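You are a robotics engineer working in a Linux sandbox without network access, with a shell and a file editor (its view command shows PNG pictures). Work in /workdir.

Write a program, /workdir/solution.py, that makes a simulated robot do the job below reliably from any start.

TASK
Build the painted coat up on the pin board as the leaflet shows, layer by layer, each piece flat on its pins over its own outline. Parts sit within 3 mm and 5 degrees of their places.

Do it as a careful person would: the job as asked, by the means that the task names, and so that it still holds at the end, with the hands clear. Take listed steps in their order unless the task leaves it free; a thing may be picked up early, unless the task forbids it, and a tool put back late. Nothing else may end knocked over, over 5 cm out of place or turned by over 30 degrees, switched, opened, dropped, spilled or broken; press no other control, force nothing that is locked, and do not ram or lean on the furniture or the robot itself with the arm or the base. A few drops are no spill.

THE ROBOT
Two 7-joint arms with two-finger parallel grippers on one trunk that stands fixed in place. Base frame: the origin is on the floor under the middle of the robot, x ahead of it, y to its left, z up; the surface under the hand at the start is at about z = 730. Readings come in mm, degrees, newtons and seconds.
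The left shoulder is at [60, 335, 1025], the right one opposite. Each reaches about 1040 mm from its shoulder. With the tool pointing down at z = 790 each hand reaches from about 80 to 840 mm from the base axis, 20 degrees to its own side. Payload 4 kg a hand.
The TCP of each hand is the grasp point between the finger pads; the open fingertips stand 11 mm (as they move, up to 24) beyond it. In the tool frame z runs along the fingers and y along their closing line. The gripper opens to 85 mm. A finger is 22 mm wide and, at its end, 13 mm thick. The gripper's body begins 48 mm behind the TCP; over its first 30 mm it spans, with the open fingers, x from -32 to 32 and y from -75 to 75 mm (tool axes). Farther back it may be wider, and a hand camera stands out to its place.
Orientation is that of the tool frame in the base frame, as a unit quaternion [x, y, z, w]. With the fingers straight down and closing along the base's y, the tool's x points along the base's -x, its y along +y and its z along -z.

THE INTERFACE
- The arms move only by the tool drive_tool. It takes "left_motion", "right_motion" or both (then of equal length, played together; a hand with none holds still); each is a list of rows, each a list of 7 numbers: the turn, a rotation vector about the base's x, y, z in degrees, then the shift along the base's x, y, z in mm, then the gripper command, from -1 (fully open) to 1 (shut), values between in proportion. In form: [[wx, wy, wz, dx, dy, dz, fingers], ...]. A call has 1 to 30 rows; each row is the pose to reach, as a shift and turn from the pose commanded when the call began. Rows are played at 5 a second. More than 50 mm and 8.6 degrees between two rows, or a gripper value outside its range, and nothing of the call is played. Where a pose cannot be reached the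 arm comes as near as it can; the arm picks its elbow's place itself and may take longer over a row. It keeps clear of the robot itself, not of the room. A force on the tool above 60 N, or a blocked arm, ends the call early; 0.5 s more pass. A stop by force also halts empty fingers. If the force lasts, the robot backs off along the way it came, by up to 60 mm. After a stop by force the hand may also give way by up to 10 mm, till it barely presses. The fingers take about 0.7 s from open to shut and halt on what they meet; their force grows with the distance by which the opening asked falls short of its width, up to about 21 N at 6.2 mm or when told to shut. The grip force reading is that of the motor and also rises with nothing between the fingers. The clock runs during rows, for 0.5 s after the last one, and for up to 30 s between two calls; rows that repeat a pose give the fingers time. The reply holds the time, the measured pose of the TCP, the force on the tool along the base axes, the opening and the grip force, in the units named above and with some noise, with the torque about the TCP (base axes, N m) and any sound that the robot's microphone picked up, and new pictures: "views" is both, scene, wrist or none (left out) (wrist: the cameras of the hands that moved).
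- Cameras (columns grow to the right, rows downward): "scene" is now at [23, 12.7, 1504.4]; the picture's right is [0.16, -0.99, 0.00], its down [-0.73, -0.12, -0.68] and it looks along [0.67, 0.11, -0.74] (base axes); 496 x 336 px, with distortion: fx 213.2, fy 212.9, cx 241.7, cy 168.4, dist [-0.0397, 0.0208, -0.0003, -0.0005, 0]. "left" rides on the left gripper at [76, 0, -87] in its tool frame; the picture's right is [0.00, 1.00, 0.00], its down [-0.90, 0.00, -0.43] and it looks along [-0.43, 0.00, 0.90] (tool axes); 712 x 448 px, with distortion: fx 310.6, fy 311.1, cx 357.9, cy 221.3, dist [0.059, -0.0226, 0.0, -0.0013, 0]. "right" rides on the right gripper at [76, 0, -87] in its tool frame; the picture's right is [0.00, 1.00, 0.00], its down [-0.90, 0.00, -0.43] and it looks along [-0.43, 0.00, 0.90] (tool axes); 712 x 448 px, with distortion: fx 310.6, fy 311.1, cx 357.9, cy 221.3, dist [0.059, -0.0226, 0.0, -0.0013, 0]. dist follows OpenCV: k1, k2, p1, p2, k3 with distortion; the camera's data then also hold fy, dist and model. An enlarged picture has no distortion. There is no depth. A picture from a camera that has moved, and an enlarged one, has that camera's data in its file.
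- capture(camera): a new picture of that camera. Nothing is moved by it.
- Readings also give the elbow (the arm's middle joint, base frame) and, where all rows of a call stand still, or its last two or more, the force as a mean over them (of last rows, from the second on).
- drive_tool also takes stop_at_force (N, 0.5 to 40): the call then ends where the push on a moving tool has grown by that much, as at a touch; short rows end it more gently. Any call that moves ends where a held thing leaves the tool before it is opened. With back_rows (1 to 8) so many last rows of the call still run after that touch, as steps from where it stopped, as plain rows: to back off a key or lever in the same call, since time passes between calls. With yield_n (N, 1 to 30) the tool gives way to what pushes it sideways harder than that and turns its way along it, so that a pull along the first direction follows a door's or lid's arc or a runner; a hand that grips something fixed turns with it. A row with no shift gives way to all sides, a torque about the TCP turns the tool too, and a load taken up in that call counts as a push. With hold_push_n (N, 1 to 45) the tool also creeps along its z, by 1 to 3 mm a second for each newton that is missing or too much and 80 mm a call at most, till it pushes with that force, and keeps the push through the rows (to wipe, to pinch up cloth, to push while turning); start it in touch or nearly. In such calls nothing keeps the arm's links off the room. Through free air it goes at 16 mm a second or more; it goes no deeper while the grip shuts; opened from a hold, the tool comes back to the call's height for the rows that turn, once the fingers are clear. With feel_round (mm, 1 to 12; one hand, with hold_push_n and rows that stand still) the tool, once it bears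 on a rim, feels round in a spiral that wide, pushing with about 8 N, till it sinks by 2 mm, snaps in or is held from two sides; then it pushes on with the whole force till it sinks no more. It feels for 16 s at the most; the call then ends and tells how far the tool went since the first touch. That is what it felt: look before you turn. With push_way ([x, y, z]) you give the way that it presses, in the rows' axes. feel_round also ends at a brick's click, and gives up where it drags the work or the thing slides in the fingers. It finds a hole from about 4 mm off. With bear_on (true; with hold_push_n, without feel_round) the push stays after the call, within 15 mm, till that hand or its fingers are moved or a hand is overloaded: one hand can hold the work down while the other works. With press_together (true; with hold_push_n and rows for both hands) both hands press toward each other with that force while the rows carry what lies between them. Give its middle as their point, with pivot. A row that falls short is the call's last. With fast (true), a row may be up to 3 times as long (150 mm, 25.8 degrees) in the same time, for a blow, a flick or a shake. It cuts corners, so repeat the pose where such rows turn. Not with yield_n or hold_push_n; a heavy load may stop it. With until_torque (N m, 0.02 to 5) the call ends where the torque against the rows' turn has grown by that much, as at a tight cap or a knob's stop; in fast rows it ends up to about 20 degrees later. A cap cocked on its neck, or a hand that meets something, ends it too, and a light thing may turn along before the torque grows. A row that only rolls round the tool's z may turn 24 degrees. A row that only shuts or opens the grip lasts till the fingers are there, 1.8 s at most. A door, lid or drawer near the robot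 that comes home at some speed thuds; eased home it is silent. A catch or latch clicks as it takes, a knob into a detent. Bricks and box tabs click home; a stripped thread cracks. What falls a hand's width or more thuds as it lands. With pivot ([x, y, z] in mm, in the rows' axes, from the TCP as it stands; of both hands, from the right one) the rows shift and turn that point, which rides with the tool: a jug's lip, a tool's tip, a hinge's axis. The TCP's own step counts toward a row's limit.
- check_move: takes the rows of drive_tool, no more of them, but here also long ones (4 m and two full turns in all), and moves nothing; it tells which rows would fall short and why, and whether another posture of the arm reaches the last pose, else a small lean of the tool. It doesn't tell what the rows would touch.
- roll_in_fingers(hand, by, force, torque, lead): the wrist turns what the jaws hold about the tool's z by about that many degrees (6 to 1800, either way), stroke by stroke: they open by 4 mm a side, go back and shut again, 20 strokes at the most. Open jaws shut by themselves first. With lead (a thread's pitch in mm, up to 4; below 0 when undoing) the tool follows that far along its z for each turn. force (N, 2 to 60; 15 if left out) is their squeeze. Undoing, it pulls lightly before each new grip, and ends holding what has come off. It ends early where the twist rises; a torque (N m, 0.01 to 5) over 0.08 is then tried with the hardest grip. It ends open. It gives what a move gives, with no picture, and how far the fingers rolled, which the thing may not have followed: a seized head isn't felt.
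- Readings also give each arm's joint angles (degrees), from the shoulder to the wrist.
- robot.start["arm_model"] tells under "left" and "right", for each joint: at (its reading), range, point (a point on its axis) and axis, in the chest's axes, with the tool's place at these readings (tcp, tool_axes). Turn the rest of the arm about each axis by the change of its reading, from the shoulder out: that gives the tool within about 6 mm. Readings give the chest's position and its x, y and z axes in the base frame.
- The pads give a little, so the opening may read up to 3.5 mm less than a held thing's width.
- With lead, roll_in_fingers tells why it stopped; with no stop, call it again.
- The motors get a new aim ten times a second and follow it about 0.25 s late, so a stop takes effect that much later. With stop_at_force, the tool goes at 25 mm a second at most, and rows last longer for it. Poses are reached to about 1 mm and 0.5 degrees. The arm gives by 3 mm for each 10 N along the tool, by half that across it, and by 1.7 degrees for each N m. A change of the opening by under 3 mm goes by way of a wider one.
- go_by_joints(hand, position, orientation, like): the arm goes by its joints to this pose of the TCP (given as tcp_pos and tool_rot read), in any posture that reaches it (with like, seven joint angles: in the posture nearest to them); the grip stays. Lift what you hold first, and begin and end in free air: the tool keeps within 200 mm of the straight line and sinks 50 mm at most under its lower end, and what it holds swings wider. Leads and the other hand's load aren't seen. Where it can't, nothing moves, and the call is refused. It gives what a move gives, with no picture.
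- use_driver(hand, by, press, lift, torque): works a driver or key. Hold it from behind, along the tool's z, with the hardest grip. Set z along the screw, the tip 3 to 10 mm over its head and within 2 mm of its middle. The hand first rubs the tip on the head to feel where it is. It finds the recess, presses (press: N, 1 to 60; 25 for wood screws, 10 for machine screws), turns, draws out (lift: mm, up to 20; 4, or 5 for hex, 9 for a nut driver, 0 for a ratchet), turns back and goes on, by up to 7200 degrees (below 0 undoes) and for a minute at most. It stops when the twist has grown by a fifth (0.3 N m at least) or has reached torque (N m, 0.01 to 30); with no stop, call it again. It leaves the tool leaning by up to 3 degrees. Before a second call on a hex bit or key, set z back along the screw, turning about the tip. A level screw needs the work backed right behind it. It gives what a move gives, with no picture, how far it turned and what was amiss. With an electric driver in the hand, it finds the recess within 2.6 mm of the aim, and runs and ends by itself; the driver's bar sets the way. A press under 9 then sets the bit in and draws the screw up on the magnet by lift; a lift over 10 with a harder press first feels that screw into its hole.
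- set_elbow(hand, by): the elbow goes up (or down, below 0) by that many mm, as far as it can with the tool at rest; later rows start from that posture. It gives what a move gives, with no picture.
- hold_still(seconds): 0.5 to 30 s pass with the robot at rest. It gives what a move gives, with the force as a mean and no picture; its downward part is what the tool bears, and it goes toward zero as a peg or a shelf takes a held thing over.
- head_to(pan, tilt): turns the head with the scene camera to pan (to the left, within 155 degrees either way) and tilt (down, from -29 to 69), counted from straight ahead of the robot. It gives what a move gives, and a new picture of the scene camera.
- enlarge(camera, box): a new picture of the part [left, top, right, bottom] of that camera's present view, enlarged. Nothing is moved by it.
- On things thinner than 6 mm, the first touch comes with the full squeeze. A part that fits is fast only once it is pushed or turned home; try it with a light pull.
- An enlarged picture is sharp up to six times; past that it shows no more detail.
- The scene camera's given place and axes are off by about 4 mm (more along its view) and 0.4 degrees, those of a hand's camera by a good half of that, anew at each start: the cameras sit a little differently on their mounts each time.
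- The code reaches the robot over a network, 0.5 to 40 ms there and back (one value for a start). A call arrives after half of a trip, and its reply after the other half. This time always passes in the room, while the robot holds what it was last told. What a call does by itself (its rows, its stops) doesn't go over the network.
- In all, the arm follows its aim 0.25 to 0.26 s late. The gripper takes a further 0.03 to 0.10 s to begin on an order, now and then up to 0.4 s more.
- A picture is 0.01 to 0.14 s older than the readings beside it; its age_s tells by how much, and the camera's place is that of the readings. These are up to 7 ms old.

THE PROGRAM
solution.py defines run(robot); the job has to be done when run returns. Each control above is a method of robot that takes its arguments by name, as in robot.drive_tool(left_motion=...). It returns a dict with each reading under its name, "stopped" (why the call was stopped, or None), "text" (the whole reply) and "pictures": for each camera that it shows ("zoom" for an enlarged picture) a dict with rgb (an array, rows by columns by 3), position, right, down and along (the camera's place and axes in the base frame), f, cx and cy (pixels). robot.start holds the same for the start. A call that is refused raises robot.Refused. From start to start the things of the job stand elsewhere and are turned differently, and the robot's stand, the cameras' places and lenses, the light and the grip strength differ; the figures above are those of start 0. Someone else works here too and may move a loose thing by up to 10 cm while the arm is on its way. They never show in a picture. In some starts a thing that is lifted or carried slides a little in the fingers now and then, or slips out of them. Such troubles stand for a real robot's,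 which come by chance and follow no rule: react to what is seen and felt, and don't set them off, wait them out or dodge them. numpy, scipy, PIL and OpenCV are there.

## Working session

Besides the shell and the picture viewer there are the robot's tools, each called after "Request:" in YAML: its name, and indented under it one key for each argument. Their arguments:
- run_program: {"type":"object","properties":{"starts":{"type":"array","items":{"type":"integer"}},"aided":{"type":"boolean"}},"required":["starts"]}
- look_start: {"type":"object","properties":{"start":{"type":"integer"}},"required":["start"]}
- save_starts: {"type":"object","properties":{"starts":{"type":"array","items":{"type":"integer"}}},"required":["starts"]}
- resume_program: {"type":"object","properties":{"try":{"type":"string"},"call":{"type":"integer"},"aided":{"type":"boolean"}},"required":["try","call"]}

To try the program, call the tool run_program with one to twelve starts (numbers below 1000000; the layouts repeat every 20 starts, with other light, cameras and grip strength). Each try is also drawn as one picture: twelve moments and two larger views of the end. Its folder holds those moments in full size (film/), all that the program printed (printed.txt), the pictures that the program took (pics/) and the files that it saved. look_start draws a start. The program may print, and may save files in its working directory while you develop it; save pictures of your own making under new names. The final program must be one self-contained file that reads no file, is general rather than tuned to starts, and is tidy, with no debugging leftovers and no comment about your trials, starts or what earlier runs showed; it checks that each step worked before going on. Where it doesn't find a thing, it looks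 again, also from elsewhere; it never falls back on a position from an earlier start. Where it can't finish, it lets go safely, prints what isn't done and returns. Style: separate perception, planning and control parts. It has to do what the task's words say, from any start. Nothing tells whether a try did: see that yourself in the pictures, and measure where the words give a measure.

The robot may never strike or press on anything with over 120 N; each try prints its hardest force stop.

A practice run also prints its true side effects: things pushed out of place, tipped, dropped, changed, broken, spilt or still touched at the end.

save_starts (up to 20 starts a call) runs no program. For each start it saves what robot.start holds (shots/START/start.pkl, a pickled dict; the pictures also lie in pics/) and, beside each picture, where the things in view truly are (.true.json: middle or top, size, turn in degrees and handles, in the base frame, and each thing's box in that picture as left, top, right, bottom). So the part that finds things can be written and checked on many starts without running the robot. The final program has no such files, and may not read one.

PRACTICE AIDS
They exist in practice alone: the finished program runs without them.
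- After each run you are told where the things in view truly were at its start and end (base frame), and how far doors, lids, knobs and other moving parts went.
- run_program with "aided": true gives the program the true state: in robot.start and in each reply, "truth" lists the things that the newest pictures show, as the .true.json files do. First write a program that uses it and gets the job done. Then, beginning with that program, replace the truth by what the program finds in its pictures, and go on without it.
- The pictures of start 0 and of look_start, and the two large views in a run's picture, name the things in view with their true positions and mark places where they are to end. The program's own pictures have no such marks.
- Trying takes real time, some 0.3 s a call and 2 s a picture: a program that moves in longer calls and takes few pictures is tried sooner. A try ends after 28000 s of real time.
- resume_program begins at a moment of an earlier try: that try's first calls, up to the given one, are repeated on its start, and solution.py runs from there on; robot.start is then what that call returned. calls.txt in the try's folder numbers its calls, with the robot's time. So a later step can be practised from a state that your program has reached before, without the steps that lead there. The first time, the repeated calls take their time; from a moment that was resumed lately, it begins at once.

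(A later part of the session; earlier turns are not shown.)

```bash
cd /workdir; ls; ls runs | tail -8; wc -l src/*; cat dev/mk.sh; cat src/1_head.py
```

```text
bak
dev
pics
runs
shots
solution.py
src
start0
016_start20
017_start20
018_start20
018_start22
018_start24
018_start25
019_start21
019_start37
  312 src/1_head.py
  340 src/2_see.py
  393 src/3_plan.py
  585 src/4_do.py
 1630 total
#!/bin/bash
cd /workdir
if [ "$1" = final ]; then cat src/[0-9]_*.py | grep -v '#DEV$' > solution.py; else cat src/[0-9]_*.py dev/tail.py | sed "s/@DROP@/${1:-0}/" > solution.py; fi
python -c "import ast;ast.parse(open('solution.py').read())" && wc -l solution.py
"""Builds the painted coat on the pin board, layer by layer.

Sections: the kit, geometry, perception, planning, control. Lengths are in mm
and angles in degrees; a pose is a 4 x 4 matrix.
"""
from collections import defaultdict, namedtuple
from functools import lru_cache, partial

import cv2
import numpy as np
from numpy.linalg import inv, norm
from scipy.linalg import block_diag
from scipy.spatial.transform import Rotation

# ----------------------------------------------------------------------------
# The kit, as the leaflet and the print on the board show it.
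# Board frame: origin in the middle of the top face, y toward the collar.
# ----------------------------------------------------------------------------

TABLE_HEIGHT = 730.0
MAT_SIZE = (700.0, 340.0, 8.0)
BOARD_SIZE = (155.8, 209.9, 12.0)
BOARD_MIDDLE = (0.25, 0.1)
LEAFLET_SIZE, LEAFLET_LEAN = (420.0, 297.0), 27.0
THICKNESS, HOLE_RADIUS, PIN_RADIUS = 9.0, 2.35, 2.0

# x, y and height of each pin.
PINS = np.array([
    (1.29, 90.82, 29), (14.21, 90.83, 29), (-53.28, 57.07, 11), (47.96, 55.91, 11),
    (-53.33, -19.41, 11), (54.71, -16.09, 11), (-13.93, 45.81, 29), (17.01, 44.14, 29),
    (-13.95, 25.0, 38), (13.64, 24.99, 38), (-18.46, 8.69, 38), (-5.5, 8.67, 38),
    (-26.27, -80.24, 29), (19.81, -75.73, 29)])

# Name, layer, paint, pins and outline of each piece, in the order of building.
KIT = [
    ("left sleeve", 1, "green", (2, 4), [
        (-31.87, 88.64), (-44.30, 85.23), (-56.70, 75.11), (-64.05, 60.46), (-63.49, 38.05),
        (-58.01, 19.96), (-66.35, -1.37), (-66.96, -28.37), (-54.57, -41.93), (-37.77, -45.34),
        (-21.79, -40.82), (-23.79, 20.85), (-19.39, 43.79), (-18.32, 84.09)]),
    ("right sleeve", 1, "green", (3, 5), [
        (34.50, 84.09), (20.84, 80.66), (23.33, 37.54), (20.76, -38.54), (36.59, -41.99),
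        (53.55, -40.84), (67.08, -27.35), (66.62, 2.70), (57.06, 28.89), (59.24, 43.52),
        (54.84, 64.80), (45.76, 78.43)]),
    ("underlayer", 2, "green", (0, 1, 6, 7, 8, 9, 10, 11, 12, 13), [
        (-4.79, 97.67), (-6.33, 88.77), (-25.60, 87.44), (-25.88, 71.46), (-20.94, 43.73),
        (-23.28, 22.10), (-29.30, -12.74), (-34.67, -88.24), (-33.44, -90.13), (29.98, -90.23),
        (31.30, -88.11), (26.64, -13.25), (20.89, 20.11), (22.72, 43.99), (27.20, 65.62),
        (28.37, 82.91), (20.65, 86.38), (19.95, 97.59)]),
    ("bodice", 3, "red", (6, 7), [
        (-16.14, 63.12), (-27.60, 57.97), (-47.11, 36.82), (-32.44, 18.23), (-24.40, 33.41),
        (23.30, 33.43), (24.94, 36.49), (32.90, 21.12), (44.69, 31.18), (33.47, 51.24),
        (24.39, 60.36), (15.69, 57.67), (6.42, 50.26), (-6.09, 61.51)]),
    ("collar", 3, "violet", (0, 1), [
        (-6.02, 98.64), (-6.09, 84.10), (7.48, 76.17), (22.14, 85.21), (21.01, 98.65)]),
    ("chestnut skirt panel", 3, "red", (8, 10, 11, 12), [
        (-22.51, 31.39), (-23.64, 20.14), (-29.94, 8.42), (-37.21, -12.01), (-42.48, -33.67),
        (-45.69, -63.85), (-48.29, -98.29), (-16.10, -97.69), (-11.92, -72.00), (-3.61, -28.65),
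        (0.30, 5.62), (-0.32, 31.33)]),
    ("brown skirt panel", 3, "red", (9, 13), [
        (1.49, 31.22), (3.55, -23.01), (6.54, -97.04), (40.87, -98.09), (38.16, -58.60),
        (31.84, -7.23), (26.36, 8.11), (21.13, 19.18), (21.56, 31.24)]),
    ("belt", 4, "cream", (8, 9), [
        (-23.54, 31.76), (-23.51, 18.20), (0.00, 17.66), (23.21, 18.21), (22.64, 32.35),
        (-0.93, 30.68)]),
    ("belt ties", 4, "cream", (10, 11), [
        (-24.04, 15.56), (-26.18, -68.47), (-17.67, -65.57), (-14.99, 1.86), (-7.93, 1.85),
        (-7.55, -47.68), (0.46, -43.69), (0.69, 15.45)]),
]

# Colours as (log R/G, log B/G, log G), counted from the colour of the mat.
COLOURS = [
    ("green", (-0.08, -0.40, -0.20)), ("green", (-0.12, -0.21, -0.20)),
    ("green", (-0.09, -0.10, -0.10)), ("red", (0.53, -0.25, -0.50)),
    ("red", (0.35, -0.15, -0.62)), ("red", (0.24, -0.08, -0.30)),
    ("violet", (0.20, 0.21, -0.40)), ("cream", (0.09, -0.34, 0.30)),
    ("cream", (0.04, -0.21, 0.40)), ("cream", (-0.03, -0.14, 0.50)),
    ("wood", (0.15, -0.27, 0.10)), ("other", (0.20, -0.35, -0.70)),
    ("mat", (0.0, 0.0, 0.0)), ("table", (0.04, -0.08, 0.20)),
    ("other", (0.02, -0.04, -0.70)), ("other", (0.01, -0.03, 0.47)),
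]

# Weights on log R, G, B that are higher on a surface than on what lies around it.
CONTRASTS = {
    "green": [(-2.0, 3.0, -1.0)], "red": [(2.0, -3.0, 1.0)], "violet": [(0.5, -2.5, 2.0)],
    "cream": [(-0.7, 2.1, -0.7), (-3.0, 5.0, -2.0)], "wood": [(1.0, 1.5, -2.0)],
    "white": [(0.0, 0.0, 1.0)], "mat": [(-3.0, 0.0, 3.0)], "light": [(0.15, 0.15, 0.15)],
}


# ----------------------------------------------------------------------------
# Geometry
# ----------------------------------------------------------------------------

CIRCLE = np.array([(np.cos(k * np.pi / 6), np.sin(k * np.pi / 6)) for k in range(12)])


def shift(x=0.0, y=0.0, z=0.0):
    pose = np.eye(4)
    pose[:3, 3] = x, y, z
    return pose


def turn(x=0.0, y=0.0, z=0.0):
    """The pose that turns by this rotation vector."""
    pose = np.eye(4)
    pose[:3, :3] = cv2.Rodrigues(np.radians([x, y, z]))[0]
    return pose


def frame(x_axis, y_axis, z_axis, origin):
    pose = shift(*origin)
    pose[:3, :3] = Rotation.from_matrix(np.array([x_axis, y_axis, z_axis]).T).as_matrix()
    return pose


def at(pose, origin):
    """The same orientation at another place."""
    return shift(*(np.asarray(origin) - pose[:3, 3])) @ pose


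def apply(pose, points):
    return np.asarray(points) @ pose[:3, :3].T + pose[:3, 3]


def rotation_vector(pose):
    return Rotation.from_matrix(pose[:3, :3]).as_rotvec(degrees=True)


def difference(pose, start):
    """Shift and turn, about the parent's axes, that lead from start to pose."""
    return np.r_[pose[:3, 3] - start[:3, 3], rotation_vector(pose @ inv(start))]


def nudged(pose, step):
    return at(turn(*step[3:]) @ pose, pose[:3, 3] + step[:3])


def gap(pose, other):
    """How far two poses are apart, a degree counting as about a millimetre."""
    step = difference(pose, other)
    return norm(step[:3]) + 50.0 * np.radians(norm(step[3:]))


def wrap(angle):
    return (angle + 180.0) % 360.0 - 180.0


def heading(pose):
    return np.degrees(np.arctan2(pose[1, 0] - pose[0, 1], pose[0, 0] + pose[1, 1]))


def tilt(pose):
    return np.degrees(np.arccos(np.clip(pose[2, 2], -1.0, 1.0)))


def levelled(pose):
    return at(turn(z=heading(pose)), pose[:3, 3])


def raised(points, z=0.0):
    """Points of a plane as points in space."""
    points = np.asarray(points, float)
    return np.concatenate([points, np.full(points.shape[:-1] + (1,), z)], axis=-1)


def rectangle(width, height):
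    return np.array([(-1, -1), (1, -1), (1, 1), (-1, 1)]) * [width / 2, height / 2]


def grid(*axes):
    return np.stack(np.meshgrid(*axes, indexing="ij"), axis=-1).reshape(-1, len(axes))


def sides(polygon):
    """Start, direction, outward normal and length of each side."""
    for start, end in zip(polygon, np.roll(polygon, -1, axis=0)):
        length = norm(end - start)
        along = (end - start) / length
        yield start, along, np.array([along[1], -along[0]]), length


def rim(polygon, spacing, trim=0.0):
    """Points along a polygon's sides, with their outward normals."""
    points, normals = [], []
    for start, along, normal, length in sides(polygon):
        if length > 2.5 * trim:
            steps = np.linspace(trim, length - trim, max(2, int(length / spacing) + 1))
            points.append(start + steps[:, None] * along)
            normals.append(np.tile(normal, (len(steps), 1)))
    return np.concatenate(points), np.concatenate(normals)


def depth_inside(polygon, points):
    """How far each point lies inside a polygon (below 0: outside)."""
    contour = np.asarray(polygon, np.float32)
    return np.array([cv2.pointPolygonTest(contour, (float(p[0]), float(p[1])), True)
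                     for p in points])


def fill(image, polygon, value):
    cv2.fillPoly(image, [np.round(np.clip(polygon, -1e4, 1e4) * 16).astype(np.int32)],
                 value, shift=4)


def box(xs, ys, zs):
    return grid(*[np.array(ends, float) for ends in (xs, ys, zs)])


def fingertip(opening):
    """How far the fingertips stand beyond the TCP."""
    return np.sqrt(57.15 ** 2 - (opening / 2 - 5.5) ** 2) - 32.9


def hand_blocks(opening):
    """The hand as boxes in the tool frame: pads, fingers, links, then the rest."""
    tip, half = fingertip(opening), opening / 2
    paired = [((-11, 11), (half, half + 7), (tip - 37, tip)),
              ((-10, 10), (half + 7, half + 13.5), (tip - 37, tip - 6)),
              ((-15, 15), (half, half + 32), (tip - 56, tip - 37)),
              ((-20, 20), (half, 75), (-85, -33))]
    blocks = [box(xs, side * np.array(ys), zs) for xs, ys, zs in paired for side in (1, -1)]
    return blocks + [box((-20, 20), (-half - 1, half + 1), (-80, -46)),
                     box((-62, 100), (-25, 25), (-125, -78)),
                     box((-50, 50), (-50, 50), (-300, -85))]


class Edges:
    """Edge points of a flat face; the contrast falls along their normals.

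    An outline is a list of such edges. Where a wall under the face looks like
    the face, its foot is the edge on the side toward the camera.
    """

    def __init__(self, contrast, rims, wall=0.0):
        self.contrast, self.wall = contrast, wall
        self.points = raised(np.concatenate([points for points, _ in rims]))
        self.normals = raised(np.concatenate([normals for _, normals in rims]))


class Face:
    """A side of a piece that can lie uppermost; its frame lies in the middle of it.

    paintward is the way in which the piece's painted side looks.
    """

    def __init__(self, piece, paint, polygon, holes, paintward, thickness=THICKNESS):
        self.piece, self.paint, self.polygon, self.holes = piece, paint, polygon, holes
        self.paintward, self.thickness = np.array(paintward, float), thickness
        self.radius = norm(polygon, axis=1).max()
        self.corners = np.r_[raised(polygon), raised(polygon, -thickness)]
        self.edge = rim(polygon, np.clip(self.radius / 35, 0.8, 2.0), trim=1.0)
        self.outline = [Edges(paint, [self.edge], wall=thickness * (paint == "wood"))]
        if len(holes):
            self.outline.append(
                Edges("light", [(hole + HOLE_RADIUS * CIRCLE, -CIRCLE) for hole in holes]))
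        cells = grid(*[np.arange(-self.radius, self.radius, 3.0)] * 2)
        cells = np.r_[cells[depth_inside(polygon, cells) > 0], rim(polygon, 3.0)[0]]
        self.underside = raised(cells, -thickness)


class Piece(Face):
    """A piece of the coat, as its painted face. A narrow one can also stand on edge."""

    def __init__(self, name, layer, paint, pins, outline):
        moments = cv2.moments(np.array(outline, np.float32))
        middle = np.array([moments["m10"], moments["m01"]]) / moments["m00"]
        polygon, holes = np.array(outline) - middle, PINS[list(pins), :2] - middle
        super().__init__(self, paint, polygon, holes, (0, 0, 1))
        self.name, self.place = name, shift(*middle, layer * THICKNESS)
        self.entries = PINS[list(pins), 2] - (layer - 1) * THICKNESS  # pin tips over its place
        self.faces = [self, Face(self, "wood", polygon[::-1] * (-1, 1), holes * (-1, 1), (0, 0, -1))]
        width, length = np.sort(np.ptp(polygon, axis=0))
        if width < 30.0:
            self.faces.append(Face(self, "wood", rectangle(length, THICKNESS), (), (0, 1, 0), width))


def distance(face, pose, other):
    """How far a piece's corners are apart in two poses."""
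    return norm(apply(pose, face.corners) - apply(other, face.corners), axis=1).max()


PIECES = [Piece(*entry) for entry in KIT]
BOARD = rectangle(*BOARD_SIZE[:2]) + BOARD_MIDDLE
MAT = rectangle(*MAT_SIZE[:2])
LEAFLET = rectangle(*LEAFLET_SIZE) + (0.0, LEAFLET_SIZE[1] / 2)
PRINTS = [piece.polygon + piece.place[:2, 3] for piece in PIECES]


def board_outline():
    """The edges of the board's white: its rim and the rim of the printed coat."""
    rims = [rim(BOARD, 3.0, trim=3.0)]
    for polygon in PRINTS:
        points, normals = rim(polygon, 2.0, trim=1.0)
        bare = np.max([depth_inside(p, points + 2 * normals) for p in PRINTS], axis=0) < -1.5
        rims.append((points[bare], -normals[bare]))
    return [Edges("white", rims)]


def seated_outline(piece):
    """The edges of a piece in its place that don't border on its own colour."""
    points, normals = piece.edge
    beyond = points + 2.5 * normals + piece.place[:2, 3]
    plain = np.ones(len(points), bool)
    for other, polygon in zip(PIECES[:PIECES.index(piece)], PRINTS):
        if other.paint == piece.paint:
            plain &= depth_inside(polygon, beyond) < -1.0
    return [Edges(piece.paint, [(points[plain], normals[plain])])]


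BOARD_OUTLINE = board_outline()
MAT_OUTLINE = [Edges("mat", [rim(MAT, 6.0, trim=6.0)], wall=MAT_SIZE[2])]
```

```bash
cd /workdir; cat src/2_see.py
```

```text
# ----------------------------------------------------------------------------
# Perception
# ----------------------------------------------------------------------------

Fit = namedtuple("Fit", "pose quality seen")
Match = namedtuple("Match", "score pose")

INDEPENDENT_POINTS = 80  # neighbouring edge points err together
SURE = 0.6  # the least quality of a fit that is acted on

# How far the shift and the turn of a thing may be from what is expected.
FLAT = (10.0, 10.0, 0.01, 0.01, 0.01, 5.0)
LOOSE = (8.0, 8.0, 5.0, 12.0, 12.0, 15.0)
STEADY = (10.0, 10.0, 0.08, 0.1, 0.1, 5.0)
SLIDING = (8.0, 2.0, 5.0, 0.1, 12.0, 3.0)  # in the axes of the hand that holds it
PINNED = (0.15, 0.15, 4.0, 1.0, 1.0, 0.3)
UNMOVED = (0.5, 0.5, 0.08, 0.03, 0.03, 0.2)


def camera_pose(picture):
    return frame(picture["right"], picture["down"], picture["along"], picture["position"])


class View:
    """A picture, the pose of its camera and a mask of what is hidden in it."""

    def __init__(self, picture, pose, tint=(0.0, 0.0, 0.0)):
        self.pose = pose
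        self.logs = np.log(picture["rgb"].astype(np.float32) + 4.0) - np.float32(tint)
        self.focal = np.array([picture["f"], picture.get("fy", picture["f"])])
        self.centre = np.array([picture["cx"], picture["cy"]])
        self.distortion = picture.get("dist")
        self.hidden = np.zeros(self.logs.shape[:2], np.uint8)
        self.contrasts = {}

    def pixels(self, points):
        """Where points of the base frame lie in the picture."""
        local = apply(inv(self.pose), points)
        plane = np.clip(local[..., :2] / np.maximum(local[..., 2:], 1.0), -2.0, 2.0)
        if self.distortion is not None:
            k1, k2, p1, p2 = self.distortion[:4]
            x, y = plane[..., 0], plane[..., 1]
            r2 = np.minimum(x * x + y * y, 2.2)
            plane = plane * (1 + k1 * r2 + k2 * r2 * r2)[..., None] + np.stack(
                [2 * p1 * x * y + p2 * (r2 + 2 * x * x), p1 * (r2 + 2 * y * y) + 2 * p2 * x * y],
                axis=-1)
        return plane * self.focal + self.centre

    def sample(self, image, points):
        """Values of an image at a table of points; NaN where they aren't seen."""
        pixels = self.pixels(points).astype(np.float32)
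        values = cv2.remap(image, pixels, None, cv2.INTER_LINEAR, borderMode=cv2.BORDER_REPLICATE)
        values[cv2.remap(self.hidden, pixels, None, cv2.INTER_NEAREST, borderValue=1) > 0] = np.nan
        return values

    def contrast(self, name):
        """The pictures in which a kind of surface stands out."""
        if name not in self.contrasts:
            self.contrasts[name] = [cv2.GaussianBlur(self.logs @ np.float32(weights), (0, 0), 0.7)
                                    for weights in CONTRASTS[name]]
        return self.contrasts[name]

    def hide(self, corners):
        """Marks what a convex body covers."""
        fill(self.hidden, cv2.convexHull(self.pixels(corners).astype(np.float32))[:, 0], 1)

    def hide_hand(self, tool, opening):
        for block in hand_blocks(opening)[:-3]:
            self.hide(apply(tool, block))

    def hide_piece(self, face, pose):
        top, bottom = np.split(self.pixels(apply(pose, face.corners)), 2)
        cover = np.zeros_like(self.hidden)
        for share in np.linspace(0.0, 1.0, 12):
            fill(cover, top + share * (bottom - top), 1)
        self.hidden |= cv2.dilate(cover, np.ones((5, 5), np.uint8))


def colour_shares(logs):
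    """For each kind of surface, how surely each pixel shows it."""
    red, green, blue = np.moveaxis(logs, -1, 0)
    colour = np.stack([red - green, blue - green, green], axis=-1)
    spread = np.float32([0.05, 0.06, 0.25])
    misfit = np.array([(((colour - np.float32(c)) / spread) ** 2).sum(-1) for _, c in COLOURS])
    weights = np.exp(-0.5 * (misfit - misfit.min(axis=0)))
    weights = np.nan_to_num(weights / weights.sum(axis=0))
    return {kind: sum(w for w, (k, _) in zip(weights, COLOURS) if k == kind)
            for kind in dict(COLOURS)}


class Chart:
    """What some views show of a plane, redrawn to scale."""

    def __init__(self, views, plane, size, cell):
        self.plane, self.cell = plane, cell
        self.corner = -np.array(size) / 2
        xs, ys = (np.arange(-length / 2, length / 2, cell) for length in size)
        points = apply(plane, raised(np.stack(np.meshgrid(xs, ys), axis=-1)))
        layers = np.array([view.sample(view.logs, points) for view in views])
        count = np.isfinite(layers).sum(axis=0).astype(np.float32)
        self.seen = count[..., 0] > 0
        self.logs = np.nansum(layers, axis=0) / np.where(count > 0, count, np.nan)
        self.shares = colour_shares(self.logs)

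    def stamp(self, polygons, angle, radius):
        """Polygons, turned by an angle, on a square of the chart's scale."""
        half = int(np.ceil(radius / self.cell))
        fine = np.zeros((3 * (2 * half + 1),) * 2, np.float32)
        for polygon in polygons:
            turned = polygon @ turn(z=angle)[:2, :2].T
            fill(fine, 3 * (turned / self.cell + half) + 1, 1.0)
        return cv2.resize(fine, None, fx=1 / 3, fy=1 / 3, interpolation=cv2.INTER_AREA)

    def search(self, image, patterns, window, apart, count):
        """The best poses within a window for a kernel that is given at several angles."""
        left, top, width, height = window
        part = image[top:top + height, left:left + width]
        scores = np.array([cv2.filter2D(part, -1, kernel, borderType=cv2.BORDER_CONSTANT)
                           for kernel in patterns.values()])
        best, matches = scores.max(axis=0), []
        for _ in range(count):
            row, column = np.unravel_index(best.argmax(), best.shape)
            spot = shift(*(self.corner + self.cell * np.array([left + column, top + row])))
            angle = list(patterns)[scores[:, row, column].argmax()]
            matches.append(Match(float(best[row, column]), self.plane @ spot @ turn(z=angle)))
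            cv2.circle(best, (int(column), int(row)), int(apart / self.cell), -1e6, -1)
        return matches

    def find(self, polygon, kind, ring=6.0):
        """Patches of one kind of surface that have this shape; a score of 1 is perfect."""
        radius, area = norm(polygon, axis=1).max(), cv2.contourArea(np.float32(polygon))
        disc = cv2.getStructuringElement(cv2.MORPH_ELLIPSE, (2 * int(ring / self.cell) + 1,) * 2)
        patterns = {}
        for angle in np.arange(0.0, 360.0, 5 if radius > 40 else 10):
            inside = self.stamp([polygon], angle, radius + ring)
            patterns[angle] = (2 * inside - cv2.dilate(inside, disc)) / inside.sum()
        share, matches = self.shares[kind], []
        patches = cv2.dilate(np.uint8(cv2.blur(share, (3, 3)) > 0.5), disc)
        for *window, _ in cv2.connectedComponentsWithStats(patches)[2][1:]:
            left, top, width, height = window
            size = share[top:top + height, left:left + width].sum() * self.cell ** 2 / area
            if size > 0.3:
                matches += self.search(share, patterns, window, radius / 2, min(int(size) + 1, 4))
        return sorted(matches, key=lambda match: -match.score)


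def edge_profiles(view, edges, pose, offsets):
    """The fall of contrast across each edge point, at these offsets along its normal."""
    points = edges.points.copy()
    facing = ((apply(inv(pose), view.pose[:3, 3]) - points) * edges.normals).sum(axis=1) > 0
    points[facing, 2] -= edges.wall
    along = np.cross([0.0, 0.0, 1.0], edges.normals)[:, None]
    lines = points[:, None] + offsets[None, :, None] * edges.normals[:, None]
    values = [np.mean([view.sample(image, apply(pose, lines + side * along))
                       for side in (-0.5, 0.0, 0.5)], axis=0)
              for image in view.contrast(edges.contrast)]
    return points, np.array(values)


def find_edges(view, edges, pose, span):
    """Looks within span of each edge point for the step down from the edges' contrast.

    Gives the points, the offset of each step, its height and whether the place is in view.
    """
    pixel = norm(pose[:3, 3] - view.pose[:3, 3]) / view.focal[0]
    step = max(span / 12, pixel / 4)
    reach, width = max(3, round(span / step)), max(2, round(max(span / 3, 2 * pixel) / step))
    offsets = step * np.arange(-reach - 2 * width, reach + 2 * width + 1)
    points, values = edge_profiles(view, edges, pose, offsets)
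    seen = np.isfinite(values[0]).all(axis=1)
    taps = np.arange(-2 * width, 2 * width + 1)
    kernel = -taps * np.exp(-(taps / width) ** 2)
    kernel /= kernel[kernel > 0].sum()
    windows = np.lib.stride_tricks.sliding_window_view(np.nan_to_num(values), len(taps), axis=2)
    fall = (windows @ kernel).max(axis=0)
    near = 1.0 - 0.4 * np.linspace(-1.0, 1.0, fall.shape[1]) ** 2
    peak = np.clip((np.minimum(fall, 0.3) * near + 0.2 * fall).argmax(axis=1), 1, 2 * reach - 1)
    rows = np.arange(len(fall))
    for _ in range(width):
        rise = np.argmax([fall[rows, peak + k] for k in (-1, 0, 1)], axis=0) - 1
        peak = np.clip(peak + rise, 1, 2 * reach - 1)
    before, top, after = (fall[rows, peak + k] for k in (-1, 0, 1))
    fraction = 0.5 * (before - after) / np.minimum(before - 2 * top + after, -1e-9)
    height = np.where(seen & (top >= np.maximum(before, after)), top, 0.0)
    return points, (peak - reach + np.clip(fraction, -1, 1)) * step, height, seen


def edge_equations(view, edges, pose, span):
    """Linear equations that put a model's edges on those which a view shows.

    The unknowns are a step of the pose, a step of the camera in its own frame
    and a swelling of the edges.
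    """
    points, offset, height, seen = find_edges(view, edges, pose, span)
    model, normals = apply(pose, points), edges.normals @ pose[:3, :3].T
    rays = model - view.pose[:3, 3]
    planes = np.cross(np.cross(pose[:3, 2], normals), rays + offset[:, None] * normals)
    planes /= norm(planes, axis=1, keepdims=True)
    axes = view.pose[:3, :3]
    slopes = np.c_[planes, np.radians(np.cross(model - pose[:3, 3], planes)),
                   -planes @ axes, -np.radians(np.cross(rays, planes)) @ axes,
                   (planes * normals).sum(axis=1)]
    return slopes, (planes * rays).sum(axis=1), np.clip(height / 0.15 - 0.2, 0.0, 1.0), seen


def fit_outline(views, outline, pose, spans, slack, anchor=None, axes=np.eye(3), camera_slack=1e-4):
    """Fits an outline's pose to the views, searching ever nearer to it.

    slack tells how far the pose may be from the anchor, along and about the axes.
    With camera_slack the cameras' poses are improved too, by one common step.
    """
    anchor = pose if anchor is None else anchor
    parts = block_diag(axes, axes, np.eye(7)) / np.r_[slack, np.broadcast_to(camera_slack, 6), 0.05]
    stiffness = parts @ parts.T
    camera, swelling = np.zeros(6), 0.0
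    for span in spans:
        slopes, misses, trust, seen = map(np.concatenate, zip(
            *[edge_equations(view, edges, pose, span) for view in views for edges in outline]))
        state = np.r_[difference(pose, anchor), camera, swelling]
        step = np.r_[np.zeros(12), swelling]
        spread = 0.3 * span * np.sqrt(max(seen.sum() / (INDEPENDENT_POINTS * len(views)), 1.0))
        for scale in (span / 2, span / 4, span / 5, span / 6):
            weights = trust / (1 + ((misses + slopes @ step) / scale) ** 2) / spread ** 2
            step = -np.linalg.solve(
                slopes.T @ (weights[:, None] * slopes) + stiffness,
                slopes.T @ (weights * misses) + stiffness @ np.r_[state[:12], 0.0])
        pose, camera, swelling = nudged(pose, step[:6]), camera + step[6:12], step[12]
        if np.any(np.asarray(camera_slack) > 1e-4):
            for view in views:
                view.pose = view.pose @ nudged(np.eye(4), step[6:12])
    agreement = trust * np.exp(-0.5 * ((misses + slopes @ step) / (0.3 * spans[-1])) ** 2)
    return Fit(pose, agreement.sum() / max(seen.sum(), 1), seen.mean())


def mat_tint(views, board):
    """The colour in which a camera shows the mat around the board."""
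    ring = apply(board, raised(rim(BOARD * 1.2, 5.0)[0], -BOARD_SIZE[2]))[None]
    return np.nanmedian(np.concatenate([view.sample(view.logs, ring)[0] for view in views]), axis=0)


def find_board(views, around, size):
    """The white board with the printed coat, within a patch of a level plane."""
    chart = Chart(views, shift(*around), size, 4.0)
    light = np.where(chart.seen, chart.logs[..., 2], np.nanmedian(chart.logs[..., 2]))
    light = light - cv2.blur(light, (25, 25))
    light = light / np.sqrt(cv2.blur(light ** 2, (25, 25)) + 0.005)
    patterns = {}
    for angle in np.arange(0.0, 360.0, 5.0):
        white = chart.stamp([BOARD], angle, 160.0) - chart.stamp(PRINTS, angle, 160.0)
        rest = chart.stamp([BOARD * 1.2], angle, 160.0) - white
        patterns[angle] = white / white.sum() - rest / rest.sum()
    fits = [fit_outline(views, BOARD_OUTLINE, match.pose, (12, 8, 6, 5), FLAT)
            for match in chart.search(light, patterns, (0, 0, *light.shape[::-1]), 60.0, 3)]
    return max(fits, key=lambda fit: fit.quality * fit.seen)


def find_mat(views, board):
    chart = Chart(views, board @ shift(z=-BOARD_SIZE[2]), (1100.0, 700.0), 8.0)
    guess = chart.find(MAT, "mat", ring=40.0)[0].pose
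    return fit_outline(views, MAT_OUTLINE, guess, (24, 16, 10, 6, 4), FLAT).pose


def find_leaflet(view, mat):
    """The face of the leaflet behind the mat, from the middle of its foot."""
    points, normals = rim(LEAFLET, 20.0, trim=10.0)
    lean = turn(x=90.0 - LEAFLET_LEAN)
    bands = [apply(lean, raised(points + offset * normals)) for offset in (-5.0, 7.0)]
    spots = raised(grid(np.arange(-250.0, 251.0, 6.0), np.arange(140.0, 340.0, 6.0)))
    facing = mat @ turn(z=0.0 if mat[0, 1] > 0 else 180.0) @ shift(z=-MAT_SIZE[2])
    best = Match(-np.inf, facing)
    for angle in np.arange(-24.0, 25.0, 2.0):
        inner, outer = (view.sample(view.contrast("white")[0],
                                    apply(facing, spots[:, None] + apply(turn(z=angle), band)))
                        for band in bands)
        score = np.clip(np.nan_to_num(inner - outer), -0.15, 0.15).mean(axis=1)
        if score.max() > best.score:
            best = Match(score.max(), facing @ shift(*spots[score.argmax()]) @ turn(z=angle))
    return best.pose @ lean


def spot_pieces(chart, pieces, least=0.45):
    """Rough poses of the pieces that a chart shows painted side up, each on its own patch."""
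    offers = [(match, piece) for piece in pieces
              for match in chart.find(piece.polygon, piece.paint) if match.score > least]
    found = {}
    for match, piece in sorted(offers, key=lambda offer: -offer[0].score):
        face = apply(match.pose, piece.underside[::4])
        taken = any(np.mean(depth_inside(other.polygon, apply(inv(found[other].pose), face)) > 0)
                    > 0.3 for other in found if other.paint == piece.paint)
        if piece not in found and not taken:
            found[piece] = match
    return found


def measure_face(view, face, guess):
    """A piece's whole pose from a close view, though the guess be rough and its slope unknown."""
    near = np.clip(face.radius / 8, 4.0, 8.0)
    spins = (0, 180) if face.radius > 20.0 else (0, 120, 240)
    slopes = [(0.0, 0.0), *(20.0 * CIRCLE[::3]), *(30.0 * CIRCLE[np.arange(12) % 3 > 0]),
              *(45.0 * CIRCLE[::3])]
    best = Fit(guess, 0.0, 0.0)
    for count, slope in enumerate(slopes):
        for spin in spins:
            fit = fit_outline([view], face.outline, guess @ turn(*slope) @ turn(z=spin),
                              (near, near, 3.0, 2.0, 1.4, 1.0, 1.0), LOOSE)
            if fit.quality > best.quality and fit.seen > 0.4 and tilt(fit.pose) < 65.0:
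                best = fit
        if best.quality > 0.8 and (count >= 4 or tilt(inv(guess) @ best.pose) < 4.0):
            break
    return best


def steadied(view, face, fit, anchor):
    """Prefers the height and slope of an anchor, since one view tells little of these."""
    firm = fit_outline([view], face.outline, fit.pose, (1.4, 1.0, 1.0), STEADY, anchor)
    note('      steadied', fit.quality, firm.quality, difference(fit.pose, firm.pose))  #DEV
    agree = firm.quality > fit.quality - 0.08 and distance(face, firm.pose, fit.pose) < 3.5
    return firm if agree else fit


def measure_held(view, face, guess, tool):
    """A piece's pose between the pads, which let it slide and swing but not roll."""
    normal = guess[:3, 2]
    roll = np.degrees(normal @ tool[:3, 1]) * np.cross(tool[:3, 1], normal)
    anchor = nudged(guess, np.r_[np.zeros(3), roll])
    near, far = (fit_outline([view], face.outline, guess, (*wide, 3.0, 2.0, 1.4, 1.0, 1.0),
                             SLIDING, anchor, tool[:3, :3]) for wide in ((), (9.0, 7.0, 5.0)))
    return far if far.quality > near.quality + 0.2 else near


def paint_up_front(view, face, pose):
    """The pose of a piece on edge, turned so that its painted side is where it is seen."""
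    side = np.sign(apply(inv(pose), view.pose[:3, 3])[1])
    along = np.linspace(-0.6, 0.6, 15) * face.radius
    top, wall = (np.nanmedian(view.sample(view.logs, apply(pose, grid(along, [y], [z]))[None])[0], 0)
                 for y, z in ((0.0, 0.0), (side * THICKNESS / 2, -face.thickness * 0.4)))
    painted = (wall - top) @ CONTRASTS[face.piece.paint][-1] > 0.12
    note('paint_up_front', side, (wall - top) @ CONTRASTS[face.piece.paint][-1])  #DEV
    return pose if painted == (side > 0) else pose @ turn(z=180.0)
```

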